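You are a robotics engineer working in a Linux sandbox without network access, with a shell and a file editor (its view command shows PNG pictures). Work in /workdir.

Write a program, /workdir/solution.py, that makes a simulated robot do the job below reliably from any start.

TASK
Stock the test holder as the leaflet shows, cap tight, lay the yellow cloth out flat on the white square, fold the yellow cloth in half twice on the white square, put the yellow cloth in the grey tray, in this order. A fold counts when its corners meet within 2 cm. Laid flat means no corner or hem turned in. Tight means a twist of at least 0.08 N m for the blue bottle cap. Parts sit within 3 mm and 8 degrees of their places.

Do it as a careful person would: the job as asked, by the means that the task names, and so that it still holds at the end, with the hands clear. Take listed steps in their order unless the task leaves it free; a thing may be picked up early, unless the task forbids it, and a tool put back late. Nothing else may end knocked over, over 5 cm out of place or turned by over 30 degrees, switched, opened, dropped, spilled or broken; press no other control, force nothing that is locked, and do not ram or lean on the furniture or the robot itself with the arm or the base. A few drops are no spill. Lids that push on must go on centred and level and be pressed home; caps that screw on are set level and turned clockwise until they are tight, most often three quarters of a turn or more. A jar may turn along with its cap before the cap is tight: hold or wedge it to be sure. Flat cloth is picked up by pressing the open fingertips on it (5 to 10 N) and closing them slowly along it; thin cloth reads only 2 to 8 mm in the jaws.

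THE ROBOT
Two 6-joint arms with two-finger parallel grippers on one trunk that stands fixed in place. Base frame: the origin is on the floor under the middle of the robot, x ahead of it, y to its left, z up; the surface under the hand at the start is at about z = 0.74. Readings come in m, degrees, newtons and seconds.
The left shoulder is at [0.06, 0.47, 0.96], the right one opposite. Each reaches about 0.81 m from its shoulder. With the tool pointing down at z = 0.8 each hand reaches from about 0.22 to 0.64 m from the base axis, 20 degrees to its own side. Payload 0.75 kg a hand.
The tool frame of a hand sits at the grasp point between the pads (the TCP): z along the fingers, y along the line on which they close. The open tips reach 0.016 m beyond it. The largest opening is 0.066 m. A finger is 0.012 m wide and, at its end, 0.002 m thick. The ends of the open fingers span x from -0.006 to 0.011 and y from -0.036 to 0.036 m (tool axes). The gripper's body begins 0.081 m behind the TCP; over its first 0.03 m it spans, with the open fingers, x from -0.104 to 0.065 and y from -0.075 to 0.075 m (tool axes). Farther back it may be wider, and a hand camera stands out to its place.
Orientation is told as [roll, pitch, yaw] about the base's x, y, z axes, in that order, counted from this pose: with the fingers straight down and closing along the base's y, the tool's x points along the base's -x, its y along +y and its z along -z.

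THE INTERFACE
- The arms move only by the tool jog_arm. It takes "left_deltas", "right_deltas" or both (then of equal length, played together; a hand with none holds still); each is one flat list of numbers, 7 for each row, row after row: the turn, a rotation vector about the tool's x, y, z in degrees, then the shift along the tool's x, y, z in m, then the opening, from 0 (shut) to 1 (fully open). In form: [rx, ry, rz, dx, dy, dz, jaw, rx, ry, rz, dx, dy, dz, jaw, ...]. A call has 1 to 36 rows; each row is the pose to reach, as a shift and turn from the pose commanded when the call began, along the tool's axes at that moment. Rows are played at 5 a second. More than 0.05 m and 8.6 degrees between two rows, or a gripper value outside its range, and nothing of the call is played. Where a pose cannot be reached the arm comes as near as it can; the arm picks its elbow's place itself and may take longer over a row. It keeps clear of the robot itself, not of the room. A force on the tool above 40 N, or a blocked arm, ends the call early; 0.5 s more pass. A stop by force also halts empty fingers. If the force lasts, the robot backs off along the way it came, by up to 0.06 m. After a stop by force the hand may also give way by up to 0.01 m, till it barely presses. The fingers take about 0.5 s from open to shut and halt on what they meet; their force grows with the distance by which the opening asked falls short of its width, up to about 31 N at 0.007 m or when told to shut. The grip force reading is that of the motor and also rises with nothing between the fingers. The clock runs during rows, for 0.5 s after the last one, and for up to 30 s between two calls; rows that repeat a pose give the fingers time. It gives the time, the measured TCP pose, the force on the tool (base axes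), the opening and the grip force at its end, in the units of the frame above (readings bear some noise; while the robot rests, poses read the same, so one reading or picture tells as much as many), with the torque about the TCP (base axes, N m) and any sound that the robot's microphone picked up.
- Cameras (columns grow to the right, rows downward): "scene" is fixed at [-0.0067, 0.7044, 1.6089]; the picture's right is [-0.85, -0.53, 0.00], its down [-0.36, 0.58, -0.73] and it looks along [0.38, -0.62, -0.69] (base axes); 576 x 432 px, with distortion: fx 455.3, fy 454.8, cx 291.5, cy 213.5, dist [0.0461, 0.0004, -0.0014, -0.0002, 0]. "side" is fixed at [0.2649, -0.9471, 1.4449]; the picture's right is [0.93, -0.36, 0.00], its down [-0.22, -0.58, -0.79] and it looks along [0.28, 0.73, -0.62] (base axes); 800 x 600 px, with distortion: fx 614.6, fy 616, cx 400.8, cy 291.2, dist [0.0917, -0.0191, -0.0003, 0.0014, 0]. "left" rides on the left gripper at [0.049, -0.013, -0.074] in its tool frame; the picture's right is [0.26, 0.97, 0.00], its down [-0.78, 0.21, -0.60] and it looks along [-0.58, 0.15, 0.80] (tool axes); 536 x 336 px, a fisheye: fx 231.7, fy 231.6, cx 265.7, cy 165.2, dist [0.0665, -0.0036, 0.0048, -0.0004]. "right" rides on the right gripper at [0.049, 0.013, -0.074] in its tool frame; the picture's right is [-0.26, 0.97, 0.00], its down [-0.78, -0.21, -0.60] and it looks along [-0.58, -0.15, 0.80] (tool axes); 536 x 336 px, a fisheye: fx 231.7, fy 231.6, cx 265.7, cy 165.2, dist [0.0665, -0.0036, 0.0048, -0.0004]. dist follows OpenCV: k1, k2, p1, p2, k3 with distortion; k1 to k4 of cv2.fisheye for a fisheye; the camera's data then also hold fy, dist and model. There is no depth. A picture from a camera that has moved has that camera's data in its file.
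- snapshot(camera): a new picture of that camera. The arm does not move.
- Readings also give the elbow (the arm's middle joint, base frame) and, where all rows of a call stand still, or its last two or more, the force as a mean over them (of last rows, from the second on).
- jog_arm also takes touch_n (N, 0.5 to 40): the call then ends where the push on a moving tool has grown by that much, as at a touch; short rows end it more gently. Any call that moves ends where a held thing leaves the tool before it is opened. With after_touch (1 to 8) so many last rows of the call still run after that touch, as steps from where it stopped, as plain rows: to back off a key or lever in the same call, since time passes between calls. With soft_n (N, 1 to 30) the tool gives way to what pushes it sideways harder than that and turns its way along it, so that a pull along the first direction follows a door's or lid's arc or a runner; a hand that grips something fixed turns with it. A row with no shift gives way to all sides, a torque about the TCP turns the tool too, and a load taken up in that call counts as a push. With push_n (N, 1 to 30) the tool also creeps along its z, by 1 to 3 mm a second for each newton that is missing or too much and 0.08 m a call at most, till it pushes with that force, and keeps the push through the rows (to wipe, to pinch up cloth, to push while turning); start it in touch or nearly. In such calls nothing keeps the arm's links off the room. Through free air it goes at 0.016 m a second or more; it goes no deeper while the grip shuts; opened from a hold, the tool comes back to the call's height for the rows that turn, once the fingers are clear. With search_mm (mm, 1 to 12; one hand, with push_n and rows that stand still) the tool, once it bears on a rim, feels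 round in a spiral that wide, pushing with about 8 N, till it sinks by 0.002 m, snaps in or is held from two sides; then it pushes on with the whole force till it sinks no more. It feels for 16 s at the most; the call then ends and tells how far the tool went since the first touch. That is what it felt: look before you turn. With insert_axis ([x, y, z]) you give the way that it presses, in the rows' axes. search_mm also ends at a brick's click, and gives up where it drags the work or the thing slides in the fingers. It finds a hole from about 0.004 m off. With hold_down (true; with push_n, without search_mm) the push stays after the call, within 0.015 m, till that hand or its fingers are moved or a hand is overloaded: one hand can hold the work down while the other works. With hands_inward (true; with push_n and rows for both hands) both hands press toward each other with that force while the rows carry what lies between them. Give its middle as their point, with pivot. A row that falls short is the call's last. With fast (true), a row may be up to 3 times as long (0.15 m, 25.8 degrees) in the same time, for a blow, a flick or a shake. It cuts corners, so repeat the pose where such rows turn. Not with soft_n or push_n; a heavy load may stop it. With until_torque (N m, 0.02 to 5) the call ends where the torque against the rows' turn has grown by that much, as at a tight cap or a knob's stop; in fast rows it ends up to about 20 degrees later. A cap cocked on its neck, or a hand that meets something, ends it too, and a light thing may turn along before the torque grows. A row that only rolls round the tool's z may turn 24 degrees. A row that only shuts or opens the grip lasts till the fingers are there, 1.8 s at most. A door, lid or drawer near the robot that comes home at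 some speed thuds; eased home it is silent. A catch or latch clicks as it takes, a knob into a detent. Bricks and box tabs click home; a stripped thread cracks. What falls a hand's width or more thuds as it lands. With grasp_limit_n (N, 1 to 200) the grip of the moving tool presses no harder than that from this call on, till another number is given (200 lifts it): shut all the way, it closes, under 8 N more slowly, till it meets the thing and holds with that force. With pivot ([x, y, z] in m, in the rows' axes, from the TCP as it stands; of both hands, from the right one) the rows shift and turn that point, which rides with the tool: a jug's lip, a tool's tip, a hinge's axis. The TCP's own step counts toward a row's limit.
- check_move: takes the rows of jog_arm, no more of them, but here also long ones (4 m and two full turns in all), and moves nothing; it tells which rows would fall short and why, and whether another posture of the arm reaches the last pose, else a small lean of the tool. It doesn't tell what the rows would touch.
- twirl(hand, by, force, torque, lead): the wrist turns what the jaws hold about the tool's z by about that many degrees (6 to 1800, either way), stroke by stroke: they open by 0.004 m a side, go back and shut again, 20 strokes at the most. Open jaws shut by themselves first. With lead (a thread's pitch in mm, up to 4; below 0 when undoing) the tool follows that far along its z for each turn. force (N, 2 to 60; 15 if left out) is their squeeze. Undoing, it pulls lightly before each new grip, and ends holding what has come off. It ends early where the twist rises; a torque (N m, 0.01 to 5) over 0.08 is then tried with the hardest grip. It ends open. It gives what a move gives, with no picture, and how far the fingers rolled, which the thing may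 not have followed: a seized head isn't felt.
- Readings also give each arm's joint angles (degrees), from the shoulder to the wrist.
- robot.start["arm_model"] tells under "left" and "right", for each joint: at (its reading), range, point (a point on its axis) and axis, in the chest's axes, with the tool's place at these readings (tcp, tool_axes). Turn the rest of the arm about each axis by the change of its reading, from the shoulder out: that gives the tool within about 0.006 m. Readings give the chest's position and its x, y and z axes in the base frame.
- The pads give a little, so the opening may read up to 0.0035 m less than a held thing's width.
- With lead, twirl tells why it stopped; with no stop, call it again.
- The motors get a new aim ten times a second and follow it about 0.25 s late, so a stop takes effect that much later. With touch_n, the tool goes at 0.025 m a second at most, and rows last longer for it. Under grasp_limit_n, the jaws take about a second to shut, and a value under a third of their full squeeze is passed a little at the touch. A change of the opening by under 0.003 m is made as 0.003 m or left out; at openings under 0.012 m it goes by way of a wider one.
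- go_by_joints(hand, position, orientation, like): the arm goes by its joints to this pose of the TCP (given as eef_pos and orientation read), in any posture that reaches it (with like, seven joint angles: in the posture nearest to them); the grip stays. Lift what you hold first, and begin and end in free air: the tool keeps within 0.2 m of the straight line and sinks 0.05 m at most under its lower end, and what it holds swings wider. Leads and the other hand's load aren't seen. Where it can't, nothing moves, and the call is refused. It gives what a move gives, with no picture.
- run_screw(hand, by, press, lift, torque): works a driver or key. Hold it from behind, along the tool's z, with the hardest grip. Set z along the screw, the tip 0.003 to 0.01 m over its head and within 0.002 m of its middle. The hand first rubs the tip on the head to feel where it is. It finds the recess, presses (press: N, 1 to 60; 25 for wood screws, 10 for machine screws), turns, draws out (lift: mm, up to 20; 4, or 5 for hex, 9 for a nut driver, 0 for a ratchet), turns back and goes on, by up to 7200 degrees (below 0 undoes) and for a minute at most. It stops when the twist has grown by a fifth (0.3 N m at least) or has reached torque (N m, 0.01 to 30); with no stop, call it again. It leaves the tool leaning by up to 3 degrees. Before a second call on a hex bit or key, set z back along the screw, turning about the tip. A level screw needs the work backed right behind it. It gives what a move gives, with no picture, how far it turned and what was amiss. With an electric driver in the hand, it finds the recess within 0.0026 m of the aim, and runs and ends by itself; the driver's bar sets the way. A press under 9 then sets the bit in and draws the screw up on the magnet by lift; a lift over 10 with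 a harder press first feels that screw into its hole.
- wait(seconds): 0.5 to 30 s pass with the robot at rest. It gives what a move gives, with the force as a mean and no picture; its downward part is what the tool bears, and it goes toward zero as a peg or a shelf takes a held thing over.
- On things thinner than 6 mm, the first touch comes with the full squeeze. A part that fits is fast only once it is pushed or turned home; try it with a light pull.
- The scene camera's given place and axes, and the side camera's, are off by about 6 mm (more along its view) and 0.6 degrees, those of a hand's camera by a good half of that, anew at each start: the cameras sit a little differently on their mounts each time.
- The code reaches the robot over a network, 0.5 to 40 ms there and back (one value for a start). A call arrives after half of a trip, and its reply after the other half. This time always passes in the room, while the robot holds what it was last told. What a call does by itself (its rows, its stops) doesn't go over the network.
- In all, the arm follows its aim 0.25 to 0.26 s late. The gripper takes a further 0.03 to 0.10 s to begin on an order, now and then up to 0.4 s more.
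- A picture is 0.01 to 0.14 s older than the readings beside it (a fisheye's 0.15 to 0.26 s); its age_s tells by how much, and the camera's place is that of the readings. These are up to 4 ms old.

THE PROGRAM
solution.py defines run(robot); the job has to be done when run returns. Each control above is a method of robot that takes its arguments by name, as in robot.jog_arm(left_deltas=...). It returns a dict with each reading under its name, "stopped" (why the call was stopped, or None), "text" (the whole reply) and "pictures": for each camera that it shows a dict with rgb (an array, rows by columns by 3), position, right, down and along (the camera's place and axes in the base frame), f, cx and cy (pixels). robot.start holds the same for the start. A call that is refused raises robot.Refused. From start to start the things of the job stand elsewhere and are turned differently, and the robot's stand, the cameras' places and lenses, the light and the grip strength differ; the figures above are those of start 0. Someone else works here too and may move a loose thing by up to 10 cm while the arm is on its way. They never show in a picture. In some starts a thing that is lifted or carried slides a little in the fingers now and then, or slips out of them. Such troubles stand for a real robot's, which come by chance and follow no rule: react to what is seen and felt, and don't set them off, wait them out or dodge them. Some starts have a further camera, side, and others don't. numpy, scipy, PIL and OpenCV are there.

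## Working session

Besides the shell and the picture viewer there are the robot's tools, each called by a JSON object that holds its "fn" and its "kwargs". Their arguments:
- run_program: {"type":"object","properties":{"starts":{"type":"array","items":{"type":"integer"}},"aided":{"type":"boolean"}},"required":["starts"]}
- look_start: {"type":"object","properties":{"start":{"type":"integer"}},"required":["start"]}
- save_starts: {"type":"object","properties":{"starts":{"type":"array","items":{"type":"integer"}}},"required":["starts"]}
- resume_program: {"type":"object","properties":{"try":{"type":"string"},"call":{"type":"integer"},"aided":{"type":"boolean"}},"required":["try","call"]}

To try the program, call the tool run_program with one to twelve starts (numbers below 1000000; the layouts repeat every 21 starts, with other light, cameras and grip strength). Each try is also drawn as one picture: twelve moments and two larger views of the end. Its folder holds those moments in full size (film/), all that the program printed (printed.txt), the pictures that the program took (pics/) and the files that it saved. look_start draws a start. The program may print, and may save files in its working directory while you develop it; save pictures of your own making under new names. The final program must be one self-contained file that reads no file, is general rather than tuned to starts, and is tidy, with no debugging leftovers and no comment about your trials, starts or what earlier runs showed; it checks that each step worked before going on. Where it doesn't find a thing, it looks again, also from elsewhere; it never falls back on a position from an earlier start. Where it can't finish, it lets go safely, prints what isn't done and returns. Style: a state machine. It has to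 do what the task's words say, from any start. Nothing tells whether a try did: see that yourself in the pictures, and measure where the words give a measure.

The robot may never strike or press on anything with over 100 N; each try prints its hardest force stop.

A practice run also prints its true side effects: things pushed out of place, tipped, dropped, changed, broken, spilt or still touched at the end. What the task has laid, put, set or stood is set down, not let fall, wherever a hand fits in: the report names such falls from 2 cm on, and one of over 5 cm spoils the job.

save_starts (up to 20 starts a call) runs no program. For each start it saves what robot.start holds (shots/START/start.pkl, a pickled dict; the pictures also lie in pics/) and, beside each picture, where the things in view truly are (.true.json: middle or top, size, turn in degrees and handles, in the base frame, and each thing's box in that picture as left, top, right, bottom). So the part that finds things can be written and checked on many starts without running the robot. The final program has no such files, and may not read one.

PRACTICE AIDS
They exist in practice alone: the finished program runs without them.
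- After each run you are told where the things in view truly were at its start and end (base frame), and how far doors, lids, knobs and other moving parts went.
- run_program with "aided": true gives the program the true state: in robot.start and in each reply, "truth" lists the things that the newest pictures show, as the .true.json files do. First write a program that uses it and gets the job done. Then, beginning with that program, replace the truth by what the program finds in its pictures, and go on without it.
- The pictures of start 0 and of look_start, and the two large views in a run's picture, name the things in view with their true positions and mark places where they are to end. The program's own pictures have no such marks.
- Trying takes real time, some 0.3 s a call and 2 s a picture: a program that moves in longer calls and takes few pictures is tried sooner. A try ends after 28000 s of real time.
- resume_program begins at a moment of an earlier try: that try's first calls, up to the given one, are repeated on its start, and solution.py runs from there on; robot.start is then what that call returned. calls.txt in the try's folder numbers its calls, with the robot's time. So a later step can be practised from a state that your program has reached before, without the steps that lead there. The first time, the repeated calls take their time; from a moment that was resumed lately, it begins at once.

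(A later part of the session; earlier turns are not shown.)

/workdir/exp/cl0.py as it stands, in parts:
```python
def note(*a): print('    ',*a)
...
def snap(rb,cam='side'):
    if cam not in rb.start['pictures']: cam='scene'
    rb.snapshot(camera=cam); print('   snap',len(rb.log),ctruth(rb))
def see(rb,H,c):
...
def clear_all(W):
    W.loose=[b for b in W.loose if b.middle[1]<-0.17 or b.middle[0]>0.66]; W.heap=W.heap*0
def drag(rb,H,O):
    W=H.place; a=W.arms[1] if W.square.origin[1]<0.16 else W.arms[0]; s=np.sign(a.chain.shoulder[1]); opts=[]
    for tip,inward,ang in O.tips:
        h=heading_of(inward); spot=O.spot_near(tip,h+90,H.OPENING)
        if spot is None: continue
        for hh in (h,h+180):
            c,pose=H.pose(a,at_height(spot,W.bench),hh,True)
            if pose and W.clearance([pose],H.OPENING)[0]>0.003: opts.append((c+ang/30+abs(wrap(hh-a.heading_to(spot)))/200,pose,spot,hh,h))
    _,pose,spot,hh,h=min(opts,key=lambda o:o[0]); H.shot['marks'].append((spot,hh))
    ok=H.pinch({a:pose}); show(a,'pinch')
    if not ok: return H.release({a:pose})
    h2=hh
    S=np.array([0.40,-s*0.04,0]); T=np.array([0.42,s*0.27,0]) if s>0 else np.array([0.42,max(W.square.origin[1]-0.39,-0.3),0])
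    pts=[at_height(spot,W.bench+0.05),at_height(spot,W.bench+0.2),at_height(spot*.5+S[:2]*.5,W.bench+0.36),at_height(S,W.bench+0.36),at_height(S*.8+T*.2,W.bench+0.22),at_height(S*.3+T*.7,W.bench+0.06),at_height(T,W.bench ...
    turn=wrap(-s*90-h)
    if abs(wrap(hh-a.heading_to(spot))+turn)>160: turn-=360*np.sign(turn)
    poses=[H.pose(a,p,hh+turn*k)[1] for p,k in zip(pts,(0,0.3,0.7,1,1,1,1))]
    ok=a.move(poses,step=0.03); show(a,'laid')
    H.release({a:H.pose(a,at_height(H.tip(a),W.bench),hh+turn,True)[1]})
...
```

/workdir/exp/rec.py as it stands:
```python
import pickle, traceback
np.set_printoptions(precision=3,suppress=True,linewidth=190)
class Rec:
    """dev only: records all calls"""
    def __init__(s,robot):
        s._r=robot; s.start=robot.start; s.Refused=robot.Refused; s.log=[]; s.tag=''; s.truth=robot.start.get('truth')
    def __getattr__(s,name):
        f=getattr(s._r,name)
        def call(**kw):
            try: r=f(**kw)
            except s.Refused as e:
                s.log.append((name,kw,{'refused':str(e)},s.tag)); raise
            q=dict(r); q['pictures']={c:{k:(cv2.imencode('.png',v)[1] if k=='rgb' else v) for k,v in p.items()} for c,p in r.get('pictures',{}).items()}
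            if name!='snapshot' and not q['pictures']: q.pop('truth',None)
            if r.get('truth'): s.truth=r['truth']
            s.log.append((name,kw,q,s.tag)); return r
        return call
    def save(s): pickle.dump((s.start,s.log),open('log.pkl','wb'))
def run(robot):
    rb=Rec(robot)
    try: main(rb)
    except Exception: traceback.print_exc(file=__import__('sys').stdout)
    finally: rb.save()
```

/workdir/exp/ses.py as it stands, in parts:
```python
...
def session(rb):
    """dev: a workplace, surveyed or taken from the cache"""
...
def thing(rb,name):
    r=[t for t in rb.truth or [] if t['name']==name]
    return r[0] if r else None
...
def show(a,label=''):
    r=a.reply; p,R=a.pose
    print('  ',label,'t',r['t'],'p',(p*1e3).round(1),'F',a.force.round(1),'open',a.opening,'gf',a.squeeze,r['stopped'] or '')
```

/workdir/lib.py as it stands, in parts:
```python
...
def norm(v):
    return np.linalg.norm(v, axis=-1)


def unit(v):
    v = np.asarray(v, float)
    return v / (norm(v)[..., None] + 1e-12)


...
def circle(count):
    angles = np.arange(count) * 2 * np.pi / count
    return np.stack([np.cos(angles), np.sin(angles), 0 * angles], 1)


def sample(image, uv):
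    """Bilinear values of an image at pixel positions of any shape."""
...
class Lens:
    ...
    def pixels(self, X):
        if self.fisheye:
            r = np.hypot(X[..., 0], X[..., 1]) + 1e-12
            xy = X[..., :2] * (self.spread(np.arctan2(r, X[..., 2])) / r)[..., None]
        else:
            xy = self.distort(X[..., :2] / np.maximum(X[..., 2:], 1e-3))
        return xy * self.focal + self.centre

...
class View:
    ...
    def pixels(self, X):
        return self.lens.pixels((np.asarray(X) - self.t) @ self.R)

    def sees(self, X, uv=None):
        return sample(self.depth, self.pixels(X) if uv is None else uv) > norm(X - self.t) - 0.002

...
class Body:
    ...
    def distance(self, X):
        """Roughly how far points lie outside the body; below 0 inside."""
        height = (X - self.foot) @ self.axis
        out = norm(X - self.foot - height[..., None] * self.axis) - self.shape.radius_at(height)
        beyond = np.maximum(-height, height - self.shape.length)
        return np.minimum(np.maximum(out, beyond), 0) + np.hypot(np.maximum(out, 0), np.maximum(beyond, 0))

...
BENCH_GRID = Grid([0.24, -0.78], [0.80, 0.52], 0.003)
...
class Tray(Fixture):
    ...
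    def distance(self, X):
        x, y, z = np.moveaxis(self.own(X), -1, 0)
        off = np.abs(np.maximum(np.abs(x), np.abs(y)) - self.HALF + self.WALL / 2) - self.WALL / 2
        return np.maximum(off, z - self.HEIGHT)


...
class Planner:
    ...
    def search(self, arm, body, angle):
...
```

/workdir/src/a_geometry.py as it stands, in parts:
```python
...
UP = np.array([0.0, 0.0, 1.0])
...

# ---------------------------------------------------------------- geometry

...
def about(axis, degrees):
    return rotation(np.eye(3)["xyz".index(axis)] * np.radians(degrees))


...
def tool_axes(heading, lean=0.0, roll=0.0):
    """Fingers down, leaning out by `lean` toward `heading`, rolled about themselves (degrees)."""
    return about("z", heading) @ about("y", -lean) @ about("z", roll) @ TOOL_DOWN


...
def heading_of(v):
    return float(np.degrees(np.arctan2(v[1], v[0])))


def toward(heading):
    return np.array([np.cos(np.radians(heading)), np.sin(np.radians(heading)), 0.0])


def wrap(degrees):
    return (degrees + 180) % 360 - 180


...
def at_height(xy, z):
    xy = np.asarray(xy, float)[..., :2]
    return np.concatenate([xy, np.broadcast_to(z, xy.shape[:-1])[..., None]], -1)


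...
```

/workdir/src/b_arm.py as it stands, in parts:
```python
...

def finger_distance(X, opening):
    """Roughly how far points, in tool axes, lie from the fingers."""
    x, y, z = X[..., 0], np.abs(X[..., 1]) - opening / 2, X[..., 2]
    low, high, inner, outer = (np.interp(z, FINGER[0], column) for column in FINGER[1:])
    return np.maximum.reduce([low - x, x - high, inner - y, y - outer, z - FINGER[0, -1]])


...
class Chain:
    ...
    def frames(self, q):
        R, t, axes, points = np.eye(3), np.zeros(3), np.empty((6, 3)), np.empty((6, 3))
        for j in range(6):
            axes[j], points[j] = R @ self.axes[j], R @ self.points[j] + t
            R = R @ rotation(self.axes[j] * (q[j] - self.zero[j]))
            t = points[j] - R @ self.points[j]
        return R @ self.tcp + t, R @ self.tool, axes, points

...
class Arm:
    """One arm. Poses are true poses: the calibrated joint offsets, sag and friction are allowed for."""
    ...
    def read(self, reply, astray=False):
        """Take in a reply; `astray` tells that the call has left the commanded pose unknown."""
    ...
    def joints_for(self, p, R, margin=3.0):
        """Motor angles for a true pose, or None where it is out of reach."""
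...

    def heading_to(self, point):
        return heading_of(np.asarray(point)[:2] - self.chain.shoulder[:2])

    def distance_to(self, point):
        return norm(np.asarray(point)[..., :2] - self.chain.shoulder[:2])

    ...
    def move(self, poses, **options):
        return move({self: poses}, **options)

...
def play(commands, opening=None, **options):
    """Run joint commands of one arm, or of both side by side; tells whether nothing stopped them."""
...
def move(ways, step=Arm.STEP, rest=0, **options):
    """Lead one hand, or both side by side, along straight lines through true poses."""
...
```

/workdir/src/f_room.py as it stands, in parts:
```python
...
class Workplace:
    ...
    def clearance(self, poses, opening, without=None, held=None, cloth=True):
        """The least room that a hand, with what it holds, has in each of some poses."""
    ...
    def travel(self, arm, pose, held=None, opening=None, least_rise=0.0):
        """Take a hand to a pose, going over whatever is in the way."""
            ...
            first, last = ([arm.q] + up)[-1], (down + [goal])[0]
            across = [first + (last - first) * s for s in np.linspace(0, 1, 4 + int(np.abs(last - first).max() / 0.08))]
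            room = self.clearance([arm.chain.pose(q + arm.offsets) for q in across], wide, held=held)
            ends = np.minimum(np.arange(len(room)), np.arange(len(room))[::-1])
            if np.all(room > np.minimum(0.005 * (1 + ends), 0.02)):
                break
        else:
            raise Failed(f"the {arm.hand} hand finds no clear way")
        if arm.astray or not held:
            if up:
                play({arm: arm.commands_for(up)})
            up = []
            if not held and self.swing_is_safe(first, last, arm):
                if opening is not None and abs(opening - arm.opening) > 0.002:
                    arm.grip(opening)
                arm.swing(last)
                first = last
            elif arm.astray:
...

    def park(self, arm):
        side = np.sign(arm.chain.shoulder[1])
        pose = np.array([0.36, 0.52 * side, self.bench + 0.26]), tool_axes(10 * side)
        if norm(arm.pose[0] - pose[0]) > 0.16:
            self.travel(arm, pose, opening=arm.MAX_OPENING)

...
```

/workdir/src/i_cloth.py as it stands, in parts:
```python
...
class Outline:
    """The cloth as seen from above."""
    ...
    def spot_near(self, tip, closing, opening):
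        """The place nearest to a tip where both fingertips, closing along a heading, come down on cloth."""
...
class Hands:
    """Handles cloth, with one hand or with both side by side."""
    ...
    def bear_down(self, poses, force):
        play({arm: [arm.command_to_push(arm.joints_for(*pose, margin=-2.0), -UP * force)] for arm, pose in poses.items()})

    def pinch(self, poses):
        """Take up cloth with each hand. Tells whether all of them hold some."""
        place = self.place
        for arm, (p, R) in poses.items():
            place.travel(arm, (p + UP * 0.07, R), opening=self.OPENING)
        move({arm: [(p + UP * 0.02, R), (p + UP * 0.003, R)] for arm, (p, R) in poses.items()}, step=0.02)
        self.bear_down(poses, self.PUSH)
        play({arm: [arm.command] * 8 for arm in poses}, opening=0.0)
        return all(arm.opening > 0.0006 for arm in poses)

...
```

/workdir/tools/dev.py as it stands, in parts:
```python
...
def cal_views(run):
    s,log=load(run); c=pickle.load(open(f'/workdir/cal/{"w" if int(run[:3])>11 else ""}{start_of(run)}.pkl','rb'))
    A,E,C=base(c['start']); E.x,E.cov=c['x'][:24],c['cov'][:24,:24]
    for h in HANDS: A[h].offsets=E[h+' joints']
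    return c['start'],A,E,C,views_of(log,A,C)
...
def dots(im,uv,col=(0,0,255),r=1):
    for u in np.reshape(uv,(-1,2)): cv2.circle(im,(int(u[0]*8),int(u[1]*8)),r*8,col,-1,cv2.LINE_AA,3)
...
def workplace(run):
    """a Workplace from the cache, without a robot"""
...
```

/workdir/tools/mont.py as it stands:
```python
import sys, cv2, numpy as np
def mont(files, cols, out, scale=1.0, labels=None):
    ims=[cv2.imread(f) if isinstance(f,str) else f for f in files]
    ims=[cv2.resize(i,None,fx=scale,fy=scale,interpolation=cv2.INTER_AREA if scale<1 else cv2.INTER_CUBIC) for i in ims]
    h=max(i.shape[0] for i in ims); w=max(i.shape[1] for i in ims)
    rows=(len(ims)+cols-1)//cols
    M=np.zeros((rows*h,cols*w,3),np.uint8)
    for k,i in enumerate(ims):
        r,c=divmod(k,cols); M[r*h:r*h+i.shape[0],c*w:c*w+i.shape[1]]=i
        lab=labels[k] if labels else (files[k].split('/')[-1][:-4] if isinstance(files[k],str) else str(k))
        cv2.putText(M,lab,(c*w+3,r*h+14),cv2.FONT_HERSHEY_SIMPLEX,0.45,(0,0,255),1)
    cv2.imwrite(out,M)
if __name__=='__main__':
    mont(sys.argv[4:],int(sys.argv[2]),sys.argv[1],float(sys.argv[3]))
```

{"fn": "run_program", "kwargs": {"starts": [5,9,17,26], "aided": true}}

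```text
start 5: the program ran to its end; ended at 113 s after 67 calls; force stops 3, the hardest at 45 N; side effects: none; picture: runs/021_start5/film.png
truly, at the start (base frame, m): cleaner bottle middle [0.637, -0.376, 0.776], turned -72.0 degrees; black loupe middle [0.616, -0.499, 0.755], turned 135.0 degrees; orange brush middle [0.564, -0.127, 0.745], turned -179.0 degrees; green test cell middle [0.54, -0.357, 0.765], turned 7.0 degrees; green test cell middle [0.657, -0.323, 0.765], turned 22.0 degrees; green test cell middle [0.514, -0.209, 0.765], turned 102.0 degrees; blue bottle cap middle [0.66, -0.197, 0.747], turned -155.0 degrees; yellow cloth middle [0.39, -0.141, 0.76], its own corners [[0.358, -0.048, 0.741], [0.304, -0.153, 0.748], [0.351, -0.224, 0.741], [0.462, -0.125, 0.741]], 32% lying open; white square top [0.435, 0.09, 0.74], turned -90.0 degrees; grey tray top [0.355, -0.458, 0.743], turned -93.0 degrees; grey tray middle [0.355, -0.458, 0.751], turned -93.0 degrees; green safe speaker middle [0.347, -0.586, 0.756], turned -90.0 degrees; silver power switch middle [0.305, -0.586, 0.757], turned -90.0 degrees
truly, at the end (base frame, m): cleaner bottle middle [0.637, -0.376, 0.776], turned -72.0 degrees; black loupe middle [0.616, -0.499, 0.755], turned 135.0 degrees; orange brush middle [0.564, -0.127, 0.745], turned -179.0 degrees; green test cell middle [0.54, -0.357, 0.765], turned 7.0 degrees; green test cell middle [0.657, -0.323, 0.765], turned 22.0 degrees; green test cell middle [0.514, -0.209, 0.765], turned 102.0 degrees; blue bottle cap middle [0.66, -0.197, 0.747], turned -155.0 degrees; yellow cloth middle [0.374, 0.031, 0.759], its own corners [[0.377, 0.035, 0.742], [0.345, -0.035, 0.745], [0.324, -0.027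, 0.741], [0.339, 0.022, 0.757]], 18% lying open; white square top [0.435, 0.09, 0.74], turned -90.0 degrees; grey tray top [0.355, -0.458, 0.743], turned -93.0 degrees; blue t-shirt middle [0.505, 0.417, 0.757], its own corners (two of the hem, then the upper outer ends) [[0.35, 0.239, 0.767], [0.602, 0.361, 0.796], [0.644, 0.41, 0.799], [0.304, 0.541, 0.744]], the middle of its top edge [0.587, 0.537, 0.757], 30% lying open

start 9: the program ran to its end; ended at 123 s after 103 calls; force stops 0; side effects: none; picture: runs/021_start9/film.png
truly, at the start (base frame, m): cleaner bottle middle [0.559, -0.221, 0.776], turned 163.0 degrees; black loupe middle [0.621, 0.003, 0.755], turned -69.0 degrees; orange brush middle [0.639, -0.094, 0.745], turned 164.0 degrees; green test cell middle [0.58, -0.318, 0.765], turned 53.0 degrees; green test cell middle [0.538, -0.13, 0.765], turned 150.0 degrees; green test cell middle [0.666, -0.165, 0.765], turned -96.0 degrees; blue bottle cap middle [0.671, -0.452, 0.747], turned -171.0 degrees; yellow cloth middle [0.414, -0.223, 0.757], its own corners [[0.374, -0.148, 0.741], [0.335, -0.24, 0.748], [0.38, -0.318, 0.746], [0.501, -0.217, 0.741]], 31% lying open; white square top [0.435, 0.09, 0.74], turned -90.0 degrees; grey tray top [0.357, -0.426, 0.743], turned -83.0 degrees; folded blue t-shirt middle [0.454, 0.736, 0.769], turned -89.0 degrees; folded blue t-shirt middle [0.459, 0.742, 0.75], turned -91.0 degrees; grey tray middle [0.357, -0.426, 0.751], turned -83.0 degrees; blue t-shirt middle [0.505, 0.417, 0.757], its own corners (two of the hem, then the upper outer ends) [[0.35, 0.239, 0.767], [0.602, 0.361, 0.796], [0.644, 0.41, 0.799], [0.304, 0.541, 0.744]], the middle of its top edge [0.587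, 0.537, 0.757], 30% lying open; silver power switch middle [0.305, -0.586, 0.757], turned -90.0 degrees; green safe speaker middle [0.347, -0.586, 0.756], turned -90.0 degrees
truly, at the end (base frame, m): cleaner bottle middle [0.559, -0.221, 0.776], turned 163.0 degrees; black loupe middle [0.621, 0.003, 0.755], turned -69.0 degrees; orange brush middle [0.639, -0.094, 0.745], turned 164.0 degrees; green test cell middle [0.58, -0.318, 0.765], turned 53.0 degrees; green test cell middle [0.538, -0.13, 0.765], turned 150.0 degrees; green test cell middle [0.666, -0.165, 0.765], turned -96.0 degrees; blue bottle cap middle [0.671, -0.452, 0.747], turned -171.0 degrees; yellow cloth middle [0.424, -0.23, 0.751], its own corners [[0.412, -0.245, 0.741], [0.519, -0.157, 0.741], [0.362, -0.115, 0.745], [0.415, -0.231, 0.741]], 33% lying open; white square top [0.435, 0.09, 0.74], turned -90.0 degrees; grey tray top [0.357, -0.426, 0.743], turned -83.0 degrees; blue t-shirt middle [0.505, 0.417, 0.757], its own corners (two of the hem, then the upper outer ends) [[0.35, 0.239, 0.767], [0.602, 0.361, 0.796], [0.644, 0.41, 0.799], [0.304, 0.541, 0.744]], the middle of its top edge [0.587, 0.537, 0.757], 30% lying open; grey tray middle [0.357, -0.426, 0.751], turned -83.0 degrees

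start 17: the program ran to its end; ended at 150 s after 92 calls; force stops 1, the hardest at 40 N; side effects: none; picture: runs/021_start17/film.png
truly, at the start (base frame, m): cleaner bottle middle [0.572, -0.107, 0.776], turned 79.0 degrees; black loupe middle [0.518, -0.3, 0.755], turned -3.0 degrees; orange brush middle [0.579, -0.196, 0.745], turned -164.0 degrees; green test cell middle [0.571, -0.294, 0.765], turned 42.0 degrees; green test cell middle [0.657, -0.187, 0.765], turned -159.0 degrees; green test cell middle [0.662, -0.395, 0.765], turned -113.0 degrees; blue bottle cap middle [0.62, -0.387, 0.747], turned -159.0 degrees; yellow cloth middle [0.33, -0.18, 0.76], its own corners [[0.309, -0.111, 0.741], [0.261, -0.184, 0.741], [0.305, -0.255, 0.741], [0.412, -0.165, 0.74]], 26% lying open; white square top [0.435, 0.09, 0.74], turned -90.0 degrees; grey tray top [0.341, -0.456, 0.743], turned -91.0 degrees; grey tray middle [0.341, -0.456, 0.751], turned -91.0 degrees; green safe speaker middle [0.347, -0.586, 0.756], turned -90.0 degrees; silver power switch middle [0.305, -0.586, 0.757], turned -90.0 degrees; green safe speaker middle [0.347, -0.622, 0.756], turned -90.0 degrees; silver power switch middle [0.305, -0.622, 0.757], turned -90.0 degrees; green safe speaker middle [0.347, -0.658, 0.756], turned -90.0 degrees
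truly, at the end (base frame, m): cleaner bottle middle [0.572, -0.107, 0.776], turned 79.0 degrees; black loupe middle [0.518, -0.3, 0.755], turned -3.0 degrees; orange brush middle [0.579, -0.196, 0.745], turned -164.0 degrees; green test cell middle [0.571, -0.294, 0.765], turned 42.0 degrees; green test cell middle [0.657, -0.187, 0.765], turned -159.0 degrees; green test cell middle [0.662, -0.395, 0.765], turned -113.0 degrees; blue bottle cap middle [0.62, -0.387, 0.747], turned -159.0 degrees; yellow cloth middle [0.459, 0.07, 0.754], its own corners [[0.41, -0.035, 0.741], [0.58, -0.002, 0.741], [0.521, 0.118, 0.743], [0.322, 0.116, 0.752]], 43% lying open; white square top [0.435, 0.09, 0.74], turned -90.0 degrees; grey tray top [0.341, -0.456, 0.743], turned -91.0 degrees; leaflet middle [0.814, -0.296, 0.873], turned -88.0 degrees; blue t-shirt middle [0.505, 0.417, 0.757], its own corners (two of the hem, then the upper outer ends) [[0.35, 0.239, 0.767], [0.602, 0.361, 0.796], [0.644, 0.41, 0.799], [0.304, 0.541, 0.744]], the middle of its top edge [0.587, 0.537, 0.757], 30% lying open

start 26: the program ran to its end; ended at 31 s after 22 calls; force stops 3, the hardest at 46 N; side effects: none; picture: runs/021_start26/film.png
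truly, at the start (base frame, m): cleaner bottle middle [0.637, -0.376, 0.776], turned -72.0 degrees; black loupe middle [0.616, -0.499, 0.755], turned 135.0 degrees; orange brush middle [0.564, -0.127, 0.745], turned -179.0 degrees; green test cell middle [0.54, -0.357, 0.765], turned 7.0 degrees; green test cell middle [0.657, -0.323, 0.765], turned 22.0 degrees; green test cell middle [0.514, -0.209, 0.765], turned 102.0 degrees; blue bottle cap middle [0.66, -0.197, 0.747], turned -155.0 degrees; yellow cloth middle [0.39, -0.141, 0.76], its own corners [[0.358, -0.048, 0.741], [0.304, -0.153, 0.748], [0.351, -0.224, 0.741], [0.462, -0.125, 0.741]], 32% lying open; white square top [0.435, 0.09, 0.74], turned -90.0 degrees; grey tray top [0.355, -0.458, 0.743], turned -93.0 degrees; grey tray middle [0.355, -0.458, 0.751], turned -93.0 degrees; silver power switch middle [0.305, -0.586, 0.757], turned -90.0 degrees; green safe speaker middle [0.347, -0.586, 0.756], turned -90.0 degrees; silver power switch middle [0.305, -0.622, 0.757], turned -90.0 degrees; green safe speaker middle [0.347, -0.622, 0.756], turned -90.0 degrees; white parts board middle [0.325, -0.64, 0.747], turned -90.0 degrees
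truly, at the end (base frame, m): cleaner bottle middle [0.637, -0.376, 0.776], turned -72.0 degrees; black loupe middle [0.616, -0.499, 0.755], turned 135.0 degrees; orange brush middle [0.564, -0.127, 0.745], turned -179.0 degrees; green test cell middle [0.54, -0.357, 0.765], turned 7.0 degrees; green test cell middle [0.657, -0.323, 0.765], turned 22.0 degrees; green test cell middle [0.514, -0.209, 0.765], turned 102.0 degrees; blue bottle cap middle [0.66, -0.197, 0.747], turned -155.0 degrees; yellow cloth middle [0.384, 0.012, 0.768], its own corners [[0.401, 0.048, 0.75], [0.357, -0.057, 0.741], [0.481, 0.005, 0.761], [0.354, -0.023, 0.742]], 18% lying open; white square top [0.435, 0.09, 0.74], turned -90.0 degrees; grey tray top [0.355, -0.458, 0.743], turned -93.0 degrees; blue t-shirt middle [0.505, 0.417, 0.757], its own corners (two of the hem, then the upper outer ends) [[0.35, 0.239, 0.767], [0.602, 0.361, 0.796], [0.644, 0.41, 0.799], [0.304, 0.541, 0.744]], the middle of its top edge [0.587, 0.537, 0.757], 30% lying open
```

```bash
cd /workdir; for s in 5 9 17 26; do tail -n +2 runs/021_start$s/out.txt | grep -v "true\|^    [a-zA-Z^~]" | cut -c1-230 | head -24; done; python3 tools/sh.py 7 225 021_start5 021_start9 021_start17
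```

```text
13 6.2 area 0.35 True [([362, -232], 87), ([310, -156], 91), ([322, -108], 138), ([320, -62], 100), ([358, -38], 96), ([478, -124], 119), ([468, -224], 114)] 
   pinch t 17.9 p [ 380.9 -214.3  756.7] F [-1.5 -1.1 12.2] open 0.0218 gf 0.1 stopped in row 2 (right hand): the held thing left the tool; the commanded pose is now the measured one
   laid t 24.6 p [375.4 -40.  965.2] F [-4.1 -6.4 -1.6] open 0.0022 gf 3.2 stopped in row 31 (right hand): the force on the tool passed its limit at 45 N (the readings are from after the stop) (hand on the other arm); the commande
34 34.0 area 0.17 True [([356, -66], 122), ([354, 52], 134), ([414, 58], 119), ([434, 0], 119), ([390, -62], 130)] 
   pinch t 53.6 p [400.8  35.4 757.8] F [0.8 2.1 6.8] open 0.005 gf 4.7 
   laid t 56.1 p [403.5  37.6 803.5] F [ 2.5  3.  -3.2] open 0.002 gf 22.0 
58 71.3 area 0.2 True [([382, 142], 78), ([410, 108], 89), ([438, 30], 53), ([404, -6], 80), ([348, -20], 47), ([324, -20], 53)] 
   pair 5.4 [0.382 0.142] [ 0.324 -0.02 ]
   pinch t 99.8 p [392.5 121.2 757. ] F [-1.2  7.4 14.5] open 0.0 gf 11.4 
   pinch t 99.8 p [365.2  -7.2 848.9] F [ -4.6 -11.2  11.5] open 0.0 gf 15.5 
Traceback (most recent call last):
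  File "solution.py", line 1738, in run
  File "solution.py", line 1860, in main
  File "solution.py", line 1779, in see
  File "solution.py", line 1713, in look
  File "solution.py", line 1233, in travel
<run_path>.Failed: the left arm was stopped on its way: stopped in row 9 (left hand): the force on the tool passed its limit at 40 N (the readings are from after the stop) (hand on the other arm); the commanded pose is now the mea
13 6.9 area 0.32 True [([384, -316], 82), ([344, -250], 110), ([346, -206], 140), ([342, -164], 91), ([432, -166], 137), ([514, -216], 116), ([434, -310], 147)] 
   pinch t 23.7 p [ 409.6 -291.2  756.2] F [-0.1  1.3 16.8] open 0.0031 gf 11.7 
   laid t 29.2 p [ 458.1  -32.4 1125.1] F [-4.  -4.5 -4.5] open 0.0017 gf 7.2 stopped in row 24 (right hand): the arm was blocked (hand on the other arm); the commanded pose is now the measured one
34 39.8 area 0.23 True [([418, -18], 146), ([418, 24], 103), ([518, 38], 106), ([580, -6], 129), ([572, -54], 104), ([492, -84], 77)] 
   pinch t 54.9 p [486.  -59.8 758. ] F [-3.9 -3.4 12. ] open 0.0075 gf 0.5 stopped in row 6 (right hand): the held thing left the tool; the commanded pose is now the measured one
   laid t 62.3 p [ 422.2 -293.8  766.5] F [0.5 1.9 2.3] open 0.0017 gf 22.6 
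55 77.1 area 0.37 True [([386, -302], 119), ([364, -116], 65), ([524, -166], 109), ([434, -326], 125)] 
   pair 4.0 [ 0.524 -0.166] [ 0.434 -0.326]
   pair 4.1 [ 0.364 -0.116] [ 0.524 -0.166]
   pair 4.4 [ 0.364 -0.116] [ 0.434 -0.326]
67 88.6 area 0.42 True [([384, -296], 145), ([366, -116], 70), ([524, -168], 113), ([488, -308], 98), ([432, -348], 107)] 
   pair 3.2 [ 0.366 -0.116] [ 0.432 -0.348]
   pair 3.9 [ 0.524 -0.168] [ 0.432 -0.348]
   pair 4.1 [ 0.366 -0.116] [ 0.524 -0.168]
79 99.0 area 0.42 True [([384, -298], 142), ([368, -116], 70), ([524, -168], 112), ([486, -310], 94), ([430, -346], 112)] 
   pair 3.3 [ 0.368 -0.116] [ 0.43  -0.346]
   pair 4.1 [ 0.368 -0.116] [ 0.524 -0.168]
   pair 4.2 [ 0.524 -0.168] [ 0.43  -0.346]
91 108.8 area 0.42 True [([384, -300], 142), ([366, -116], 71), ([524, -168], 113), ([486, -310], 97), ([434, -348], 105)] 
   pair 3.4 [ 0.366 -0.116] [ 0.434 -0.348]
   pair 3.8 [ 0.524 -0.168] [ 0.434 -0.348]
   pair 4.0 [ 0.366 -0.116] [ 0.524 -0.168]
103 118.7 area 0.42 True [([384, -298], 143), ([368, -116], 69), ([524, -168], 112), ([488, -308], 94), ([432, -348], 102)] 
13 6.2 area 0.27 True [([266, -218], 124), ([264, -116], 95), ([306, -104], 94), ([340, -132], 149), ([422, -164], 100), ([388, -236], 123), ([302, -250], 97)] 
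   pinch t 19.1 p [ 287.9 -115.7  755.4] F [-3.2 -0.8 15.4] open 0.002 gf 24.2 
   laid t 28.6 p [ 421.8 -297.3  766.7] F [0.6 1.3 2.9] open 0.0018 gf 23.6 
34 39.0 area 0.39 True [([348, -214], 131), ([344, -104], 134), ([350, -52], 135), ([380, 8], 104), ([424, -6], 119), ([448, -72], 116), ([422, -310], 47)] 
   pinch t 64.5 p [ 416.3 -264.6  755.8] F [-4.7 -2.9 20.2] open 0.0026 gf 8.1 
   laid t 73.5 p [ 419.9 -300.1  765.2] F [-0.1  0.7  3.2] open 0.002 gf 7.2 
55 82.9 area 0.47 True [([390, -326], 78), ([346, -138], 127), ([378, -86], 115), ([464, -26], 109)] 
   pair 3.1 [ 0.39  -0.326] [ 0.346 -0.138]
   pinch t 106.2 p [ 354.5 -143.8  757.4] F [-1.1  3.  13.2] open 0.0022 gf 24.4 
   pinch t 106.2 p [ 410.5 -276.8  756.2] F [-1.1 -0.3 13.4] open 0.0032 gf 5.3 
   up t 111.2 p [ 590.6  102.3 1022.1] F [-11.4   6.3  -2.6] open 0.0018 gf 24.1 
   up t 111.2 p [ 589.2  -41.1 1021. ] F [-0.1  2.3  1.8] open 0.0022 gf 2.6 
   snap 62 (0.18, 1.023, [[564, -90, 985], [613, -7, 789], [628, 128, 805], [582, 108, 1020]])
   down t 114.6 p [433.1 114.8 831.9] F [-1.1 -0.2  0. ] open 0.0018 gf 23.6 stopped in row 12 (right hand): the held thing left the tool; the commanded pose is now the measured one
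   down t 114.6 p [431.6 -52.9 832.7] F [-0.7 -0.6 -0.9] open 0.001 gf 0.0 stopped in row 12 (right hand): the held thing left the tool; the commanded pose is now the measured one
80 125.5 area 0.45 True [([402, -24], 55), ([388, 46], 148), ([322, 118], 73), ([510, 126], 149), ([584, 92], 90), ([570, 4], 98)] 
   pair 3.3 [0.322 0.118] [0.584 0.092]
   pair 3.9 [ 0.402 -0.024] [0.57  0.004]
   pinch t 142.3 p [551.   38.2 755.9] F [-1.   1.8  2.6] open 0.0 gf 19.2 
   pinch t 142.3 p [426.5  -4.2 832. ] F [-2.8 -3.2  3.3] open 0.0 gf 19.2 
Traceback (most recent call last):
  File "solution.py", line 1738, in run
  File "solution.py", line 1860, in main
13 6.2 area 0.34 True [([356, -228], 89), ([310, -156], 87), ([322, -108], 145), ([320, -64], 102), ([356, -36], 95), ([460, -114], 122), ([466, -224], 116)] 
   pinch t 18.7 p [ 383.  -215.5  756.8] F [-1.7 -1.6 14.1] open 0.0019 gf 20.4 
   laid t 25.6 p [374.2 -36.2 974.5] F [-1.9 -3.   2.9] open 0.0019 gf 20.5 stopped in row 32 (right hand): the force on the tool passed its limit at 45 N (the readings are from after the stop) (hand on the other arm); the command
Traceback (most recent call last):
  File "solution.py", line 330, in swing
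                                    like=np.insert(np.degrees(command), 2, 0.0).tolist())
  File "solution.py", line 1727, in call
Refused: it found no way there; nothing moved

During handling of the above exception, another exception occurred:

Traceback (most recent call last):
  File "solution.py", line 1738, in run
  File "solution.py", line 1854, in main
  File "solution.py", line 1779, in see
  File "solution.py", line 1713, in look
  File "solution.py", line 1224, in travel
```

View /workdir/view/a.png

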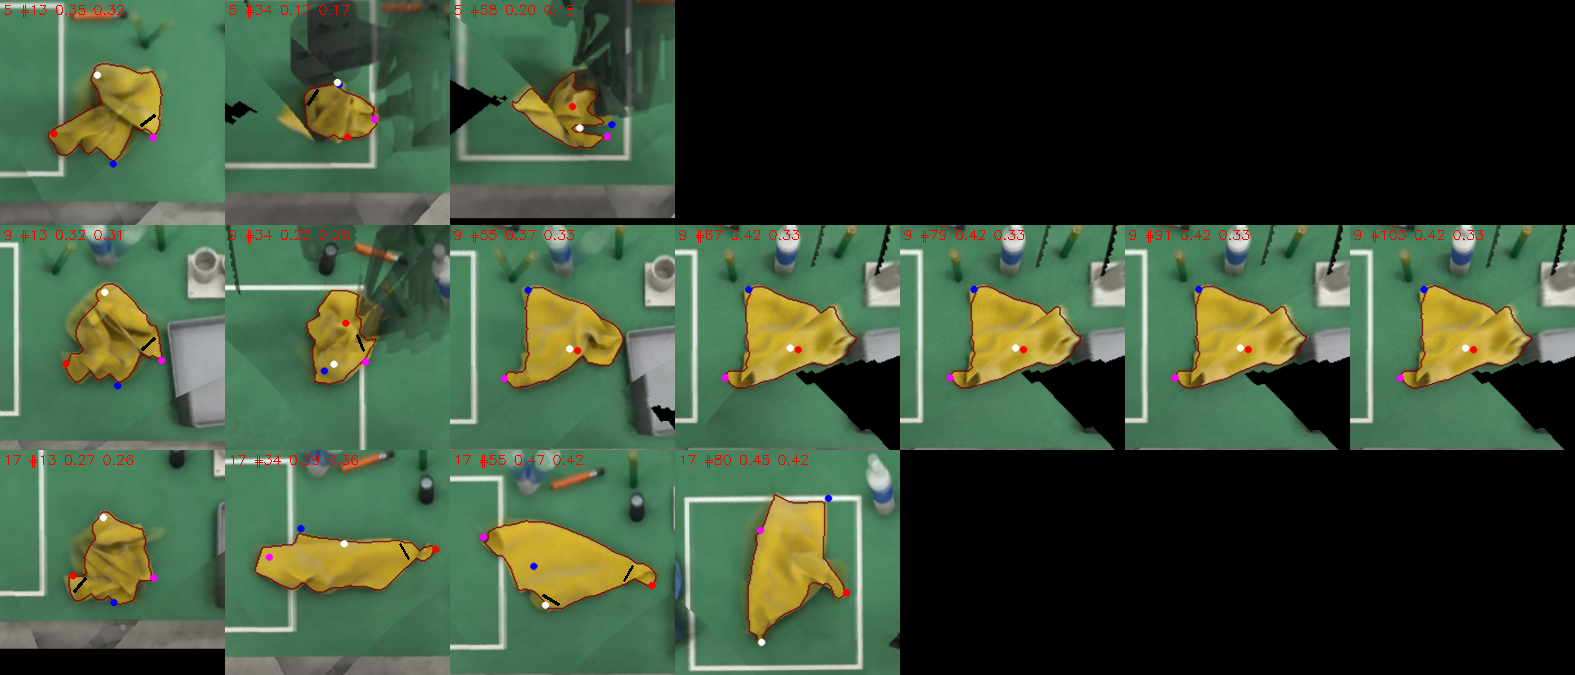

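```bash
cd /workdir; cat > /tmp/t1.py <<'E'
import sys; sys.path.insert(0,'/workdir/tools')
from dev import *
import glob
ims=[];L=[]
for run in ['020_start%d'%k for k in (0,1,2,4,5,7,9,12,14,16,17,19)]:
    s,A,E,C,V=cal_views(run); V=[v for v in V if v.tag=='survey'][:19]
    if not V: continue
    c=[t for v in V for t in v.truth or [] if t['name']=='yellow cloth'][0]; X=np.array(c['centre']); W=workplace(run); 
    def score(v):
        pts=X+circle(12)*0.1; return v.sees(pts).mean()*3+unit(v.t-X)[2]*2-norm(v.t-X)*2
    v=max(V,key=score)
    size=390;k=size/0.26; u,w=np.meshgrid(np.arange(size),np.arange(size)); P=np.stack([X[0]-(w-size/2)/k,X[1]-(u-size/2)/k,0*u+W.bench],-1)
    im=np.ascontiguousarray(sample(v.rgb,v.pixels(P))[...,::-1])
    for p,col in zip(c['own_corners'],[(0,0,255),(255,0,0),(255,0,255),(255,255,255)]): dots(im,[size/2-(p[1]-X[1])*k,size/2-(p[0]-X[0])*k],col,3)
    ims.append(im); L.append(run[9:]+' '+str([int(p[2]*1000)-740 for p in c['own_corners']]))
mont(ims,4,'view/a.png',labels=L)
E
python3 /tmp/t1.py
```

```text
(no output)
```

View /workdir/view/a.png

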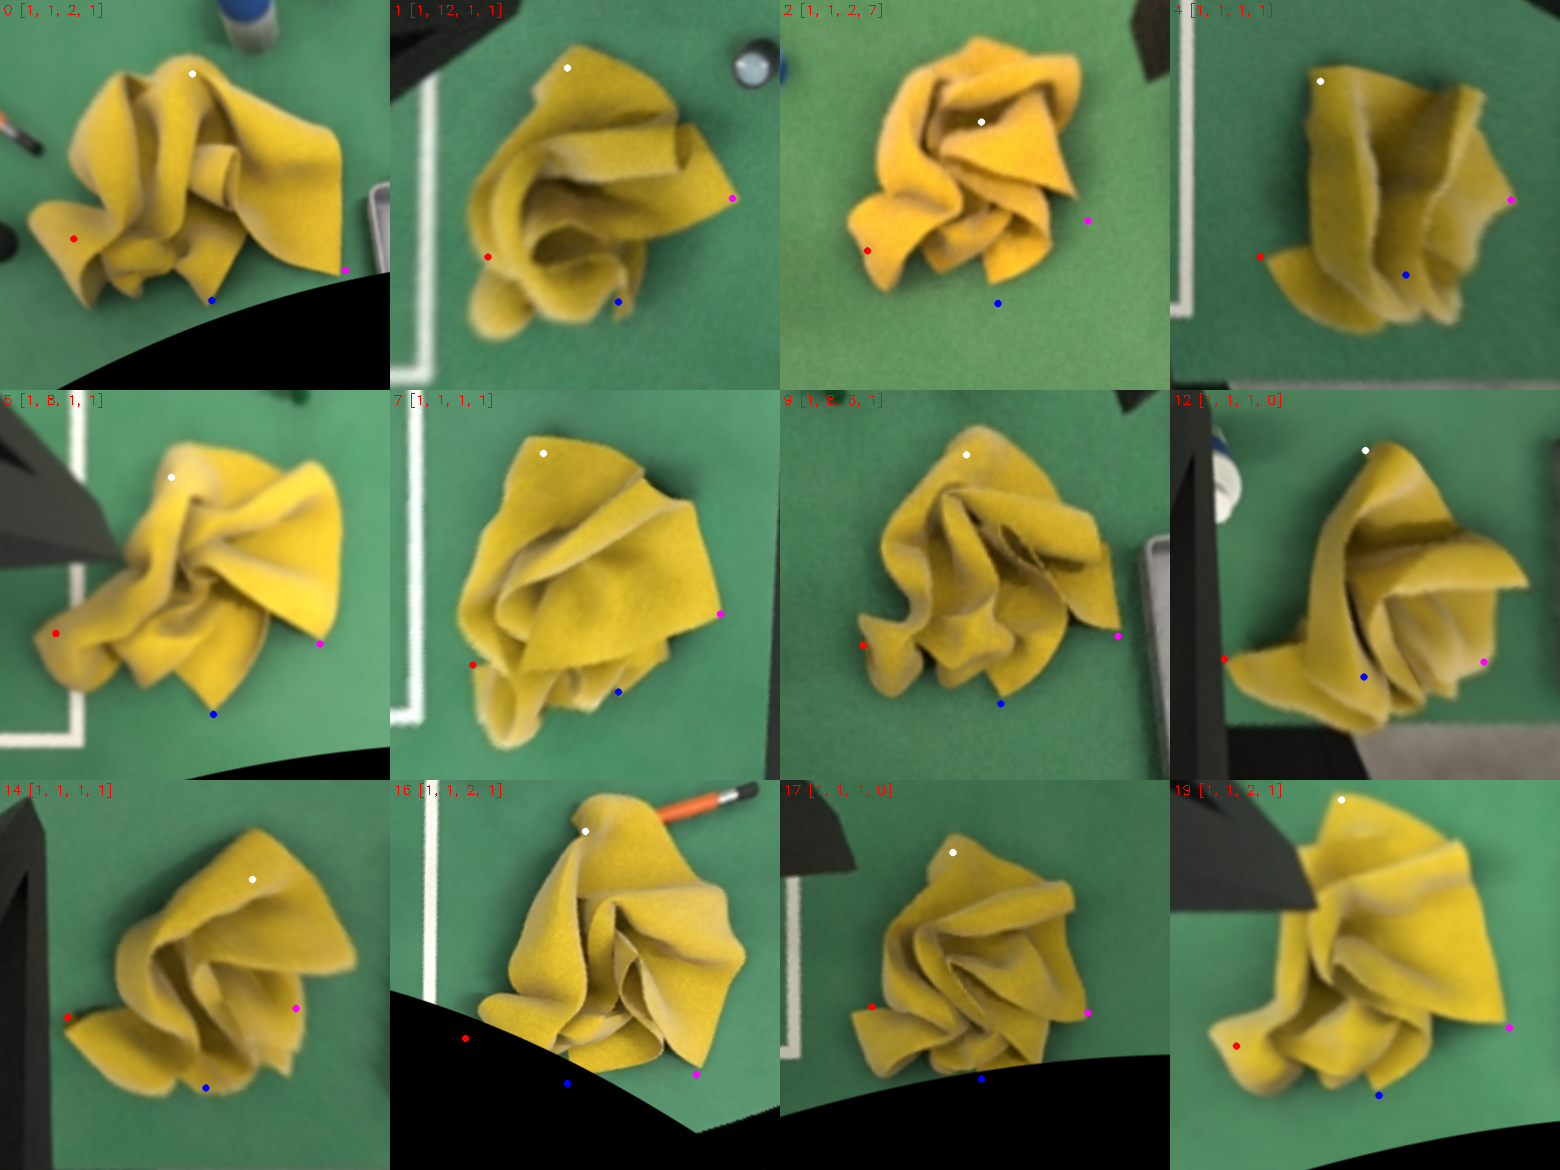

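```bash
cd /workdir; python3 - <<'E'
p='/workdir/src/b_arm.py'; s=open(p).read()
s=s.replace('''    def heading_to(self, point):''','''    def bulk(self, q):
        """Balls that cover the arm from the elbow on: their middles and radii."""
        p, R, _, joints = self.chain.frames(q + self.offsets)
        links = np.vstack([np.linspace(joints[2], joints[4], 9), np.linspace(joints[4], p - R[:, 2] * 0.13, 4)])
        return np.vstack([p + HAND_BALLS[:, :3] @ R.T, links]), np.r_[HAND_BALLS[:, 3], np.full(len(links), 0.05)]

    def gap_to(self, other, q, other_q):
        """The room between two arms at some motor angles."""
        (mine, my_radii), (theirs, their_radii) = self.bulk(q), other.bulk(other_q)
        return (norm(mine[:, None] - theirs) - my_radii[:, None] - their_radii).min()

    def heading_to(self, point):''')
s=s.replace('''def finger_distance''','''HAND_BALLS = 0.001 * np.array([[3, 0, 0, 25], [0, 0, -45, 45], [0, -50, -90, 36], [0, 50, -90, 36], [0, 0, -100, 45],
                               [48, 0, -85, 32], [-80, 0, -105, 38], [-80, 0, -135, 38]])


def finger_distance''')
open(p,'w').write(s)
p='/workdir/src/f_room.py'; s=open(p).read()
s=s.replace('''        if arm.astray or not held:
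            if up:''','''        other = self.other(arm)
        if min(arm.gap_to(other, q, other.q) for q in up + across + down + [goal]) < 0.008:
            raise Blocked(f"the {other.hand} arm is in the way of the other")
        if arm.astray or not held:
            if up:''')
s=s.replace("""    def park(self, arm):
        side = np.sign(arm.chain.shoulder[1])
        pose = np.array([0.36, 0.52 * side, self.bench + 0.26]), tool_axes(10 * side)
        if norm(arm.pose[0] - pose[0]) > 0.16:""","""    def park(self, arm):
        side = np.sign(arm.chain.shoulder[1])
        pose = np.array([0.36, 0.52 * side, self.bench + 0.26]), tool_axes(10 * side)
        if norm(arm.pose[0] - pose[0]) > 0.1:""")
open(p,'w').write(s)
p='/workdir/src/a_geometry.py'; s=open(p).read()
s=s.replace('''# ---------------------------------------------------------------- geometry''','''class Blocked(Failed):
    """One arm is in the way of the other."""


# ---------------------------------------------------------------- geometry''')
open(p,'w').write(s)
p='/workdir/src/i_cloth.py'; s=open(p).read()
a=s.index("    def pinch(self"); 
s=s[:a]+'''    def approach(self, poses, opening):
        """Take each hand to a pose, whichever has to go first."""
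        for order in (list(poses), list(poses)[::-1], None):
            try:
                for arm in order or self.place.arms:
                    self.place.travel(arm, poses[arm], opening=opening) if order else self.place.park(arm)
                if order:
                    return
            except Blocked:
                continue
        for arm in poses:
            self.place.travel(arm, poses[arm], opening=opening)

    def pinch(self, poses):
        """Take up cloth with each hand. Tells whether all of them hold some."""
        self.approach({arm: (p + UP * 0.07, R) for arm, (p, R) in poses.items()}, self.OPENING)
        move({arm: [(p + UP * 0.02, R), (p + UP * 0.003, R)] for arm, (p, R) in poses.items()}, step=0.02)
        self.bear_down(poses, self.PUSH)
        play({arm: [arm.command] * 4 for arm in poses}, opening=0.014)
        play({arm: [arm.command] for arm in poses}, opening=0.0)
        play({arm: [arm.command] * 2 for arm in poses})
        return all(arm.opening > 0.0006 for arm in poses)

    def release(self, poses, force=2.0):
        """Open the hands on the bench, which spreads the pinched cloth again, and lift them off."""
        self.bear_down(poses, force)
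        play({arm: [arm.command] for arm in poses}, opening=0.014)
        play({arm: [arm.command] * 4 for arm in poses}, opening=self.OPENING)
        move({arm: [(p + UP * 0.02, R), (p + UP * 0.07, R)] for arm, (p, R) in poses.items()}, step=0.02)

    def stretch(self, most):
        """Draw the hands apart until the cloth between them is taut. Gives their distance."""
        left, right = arms = self.place.arms
        poses, span = [arm.pose for arm in arms], self.tip(left) - self.tip(right)
        for more in np.arange(0.015, most - norm(span) + 0.02, 0.015):
            move({arm: [(p + unit(span) * more * share, R)] for arm, (p, R), share in zip(arms, poses, (0.5, -0.5))})
            short = norm(span) + more - norm(self.tip(left) - self.tip(right))
            note("stretch", round(norm(span) + more, 3), round(short * 1e3, 1), left.force, right.force, left.opening, right.opening, left.reply["stopped"] or "")
            if short > 0.012 or left.reply["stopped"]:
                break
        return norm(self.tip(left) - self.tip(right))

    def look(self, centre):
        """The cloth's outline, seen from both sides."""
        place, views, stands = self.place, [], {}
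        for arm in place.arms:
            side = np.sign(arm.chain.shoulder[1])
            way = np.array([centre[0] - 0.08, centre[1] + 0.19 * side, 0.0]) - at_height(arm.chain.shoulder, 0.0)
            if norm(way) < 0.66:
                stands[arm] = at_height(arm.chain.shoulder + unit(way) * np.clip(norm(way), 0.28, 0.55), place.bench + 0.28)
            else:
                place.park(arm)
        for lean in (8, 32):
            self.approach({arm: (p, tool_axes(heading_of(centre - p[:2]) - 12 * np.sign(arm.chain.shoulder[1]), lean))
                           for arm, p in stands.items()}, Arm.MAX_OPENING)
            views += [place.look(arm) for arm in stands]
        self.views = views
        return Outline(views, place.bench + 0.003)
'''
open(p,'w').write(s)
p='/workdir/exp/cl0.py'; s=open(p).read()
s=s[:s.index('def drag(')]+'''
def tow(rb,H,O,goal):
    """one arm draws the cloth over the bench until its middle is near the goal"""
    W=H.place; a=min(W.arms,key=lambda a:max(a.distance_to(O.centre),a.distance_to(goal))); opts=[]; way=unit(goal-O.centre); W.park(W.other(a))
    for tip,inward,ang in O.tips:
        h=heading_of(inward); spot=O.spot_near(tip,h+90,H.OPENING)
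        if spot is None: continue
        for hh in (h,h+180):
            c,pose=H.pose(a,at_height(spot,W.bench),hh,True)
            if pose and W.clearance([pose],H.OPENING)[0]>0.003: opts.append((c+ang/60-(spot-O.centre)@way/0.03+abs(wrap(hh-a.heading_to(spot)))/200,pose,spot,hh,h))
    _,pose,spot,hh,h=min(opts,key=lambda o:o[0]); H.shot['marks'].append((spot,hh))
    ok=H.pinch({a:pose}); show(a,'pinch')
    if not ok: return H.release({a:pose})
    T=goal+way*0.11
    while a.distance_to(T)>0.63: T=T-toward(a.heading_to(T))[:2]*0.01
    pts=[at_height(spot,W.bench+0.04),at_height(spot*.6+T*.4,W.bench+0.12),at_height(spot*.2+T*.8,W.bench+0.05),at_height(T,W.bench+0.01)]
    h2=hh+wrap(2*(a.heading_to(T)-hh))/2
    poses=[H.pose(a,p,hh+(h2-hh)*k,k==1)[1] for p,k in zip(pts,(0,0.4,0.8,1))]
    a.move(poses,step=0.03); show(a,'laid')
    H.release({a:(poses[-1][0]-UP*0.01,poses[-1][1])})
def true_pairs(rb,O):
    C=np.array(thing(rb,'yellow cloth')['own_corners'])[:,:2]; out=[]
    near=[min(O.tips,key=lambda t:norm(t[0]-c))[0] for c in C]
    for k in range(4):
        A,B=near[k],near[(k+1)%4]; u=unit(A-B); n=np.array([-u[1],u[0]]); n*=np.sign((O.centre-A)@n)
        if norm(A-B)>0.12: out.append(((norm(A-C[k])+norm(B-C[(k+1)%4]))/0.02+(0.24-norm(A-B))/0.08,A,B,n))
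    return sorted(out,key=lambda o:o[0])
def two(rb,H,O,A,B,n,mode,yw=0.03,debug=False):
    W=H.place; L,Rr=W.arms; best=None
    for P,Q in ((A,B),(B,A)):
        u=unit(P-Q); phi=wrap(90-heading_of(u)); side=np.sign((about('z',phi)@at_height(n,0))[0]); opts=[]
        if abs(phi)>115: continue
        for a,tip,other in ((L,P,Q),(Rr,Q,P)):
            h={'across':heading_of(u),'along':heading_of(n),'diag':heading_of(unit(other-tip)+n)}[mode]; opts.append([])
            for dh in (0,20,-20,45,-45,70,-70):
                spot=O.spot_near(tip,h+dh+90,H.OPENING)
                if spot is None: continue
                for hh in (h+dh,h+dh+180):
                    c,pose=H.pose(a,at_height(spot,W.bench),hh,True); roll=max(abs(wrap(hh-a.heading_to(spot))),abs(wrap(hh-a.heading_to(spot))+phi+a.heading_to(spot)-a.heading_to([.45,0])))
                    if pose and roll<150: opts[-1].append((c+roll/150+abs(dh)/25+norm(spot-tip)/0.02,(a,spot,pose,hh),a.joints_for(*pose)))
        for (c1,e1,q1),(c2,e2,q2) in itertools.product(*opts):
            cost=c1+c2+abs(phi)/100
            if (best is None or cost<best[0]) and L.gap_to(Rr,q1,q2)>0.015: best=cost,[e1,e2],phi,side,u
    if best is None: return None
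    _,ends,phi,side,u=best; H.shot['marks']+=[(e[1],e[3]) for e in ends]
    mid=(ends[0][1]+ends[1][1])/2; half=(ends[0][1]-ends[1][1])/2; phi=wrap(90-heading_of(half)); down={a:pose for a,_,pose,_ in ends}
    ok=H.pinch(down); show(L,'pinch'); show(Rr,'pinch')
    if not ok: H.release(down); return mid
    def ways(way,half):
        return {a:[H.pose(a,at_height(c,W.bench+z)+sg*about('z',phi*k)@at_height(half,0),hh+phi*k,z<0.02)[1] for c,z,k in way] for (a,spot,pose,hh),sg in zip(ends,(1,-1))}
    move({a:[(p+UP*0.03,R),(p+UP*0.12,R)] for a,(p,R) in down.items()},step=0.03)
    d=H.stretch(0.34); half=unit(half)*(d+0.002)/2
    cx=W.square.origin[0]; xe=cx-side*0.105; xs=np.clip(xe+side*0.29,0.25,0.60)
    w=ways([(mid*.6+.4*np.array([xs,yw]),0.26,0.5),([xs,yw],0.28,1),([xs-side*.02,yw],0.21,1),([xe+side*.06,yw],0.05,1),([xe,yw],0.01,1)],half)
    move({a:v[:2] for a,v in w.items()},step=0.03); show(L,'up'); show(Rr,'up')
    if debug: snap(rb)
    move({a:v[2:] for a,v in w.items()},step=0.025); show(L,'down'); show(Rr,'down')
    H.release({a:(v[-1][0]-UP*0.01,v[-1][1]) for a,v in w.items()})
    return np.array([xe-side*0.015,yw])
'''
open(p,'w').write(s)
E
cat > exp/c1.py <<'E'
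def main(rb):
    W=session(rb); H=Hands(W); c=np.mean(BENCH_GRID.xy[W.heap>0.005],0); clear_all(W)
    st=int(re.search(r'start(\d+)',os.getcwd()).group(1)); mode={5:'across',9:'along',17:'diag',26:'along',2:'across',21:'diag'}[st]
    O=see(rb,H,c); home=np.array([W.square.origin[0]-0.02,0.02])
    for k in range(5):
        try:
            last=None
            if norm(O.centre-home)<0.1:
                for cost,A,B,n in true_pairs(rb,O):
                    print('   pair',round(cost,1),A,B); last=two(rb,H,O,A,B,n,mode,debug=True)
                    if last is not None: break
            if last is None: tow(rb,H,O,home)
        except Failed as e: print('FAILED',repr(e))
        O=see(rb,H,home)
E
python3 tools/build.py exp/rec.py exp/ses.py exp/cl0.py exp/c1.py
```

```text
(no output)
```

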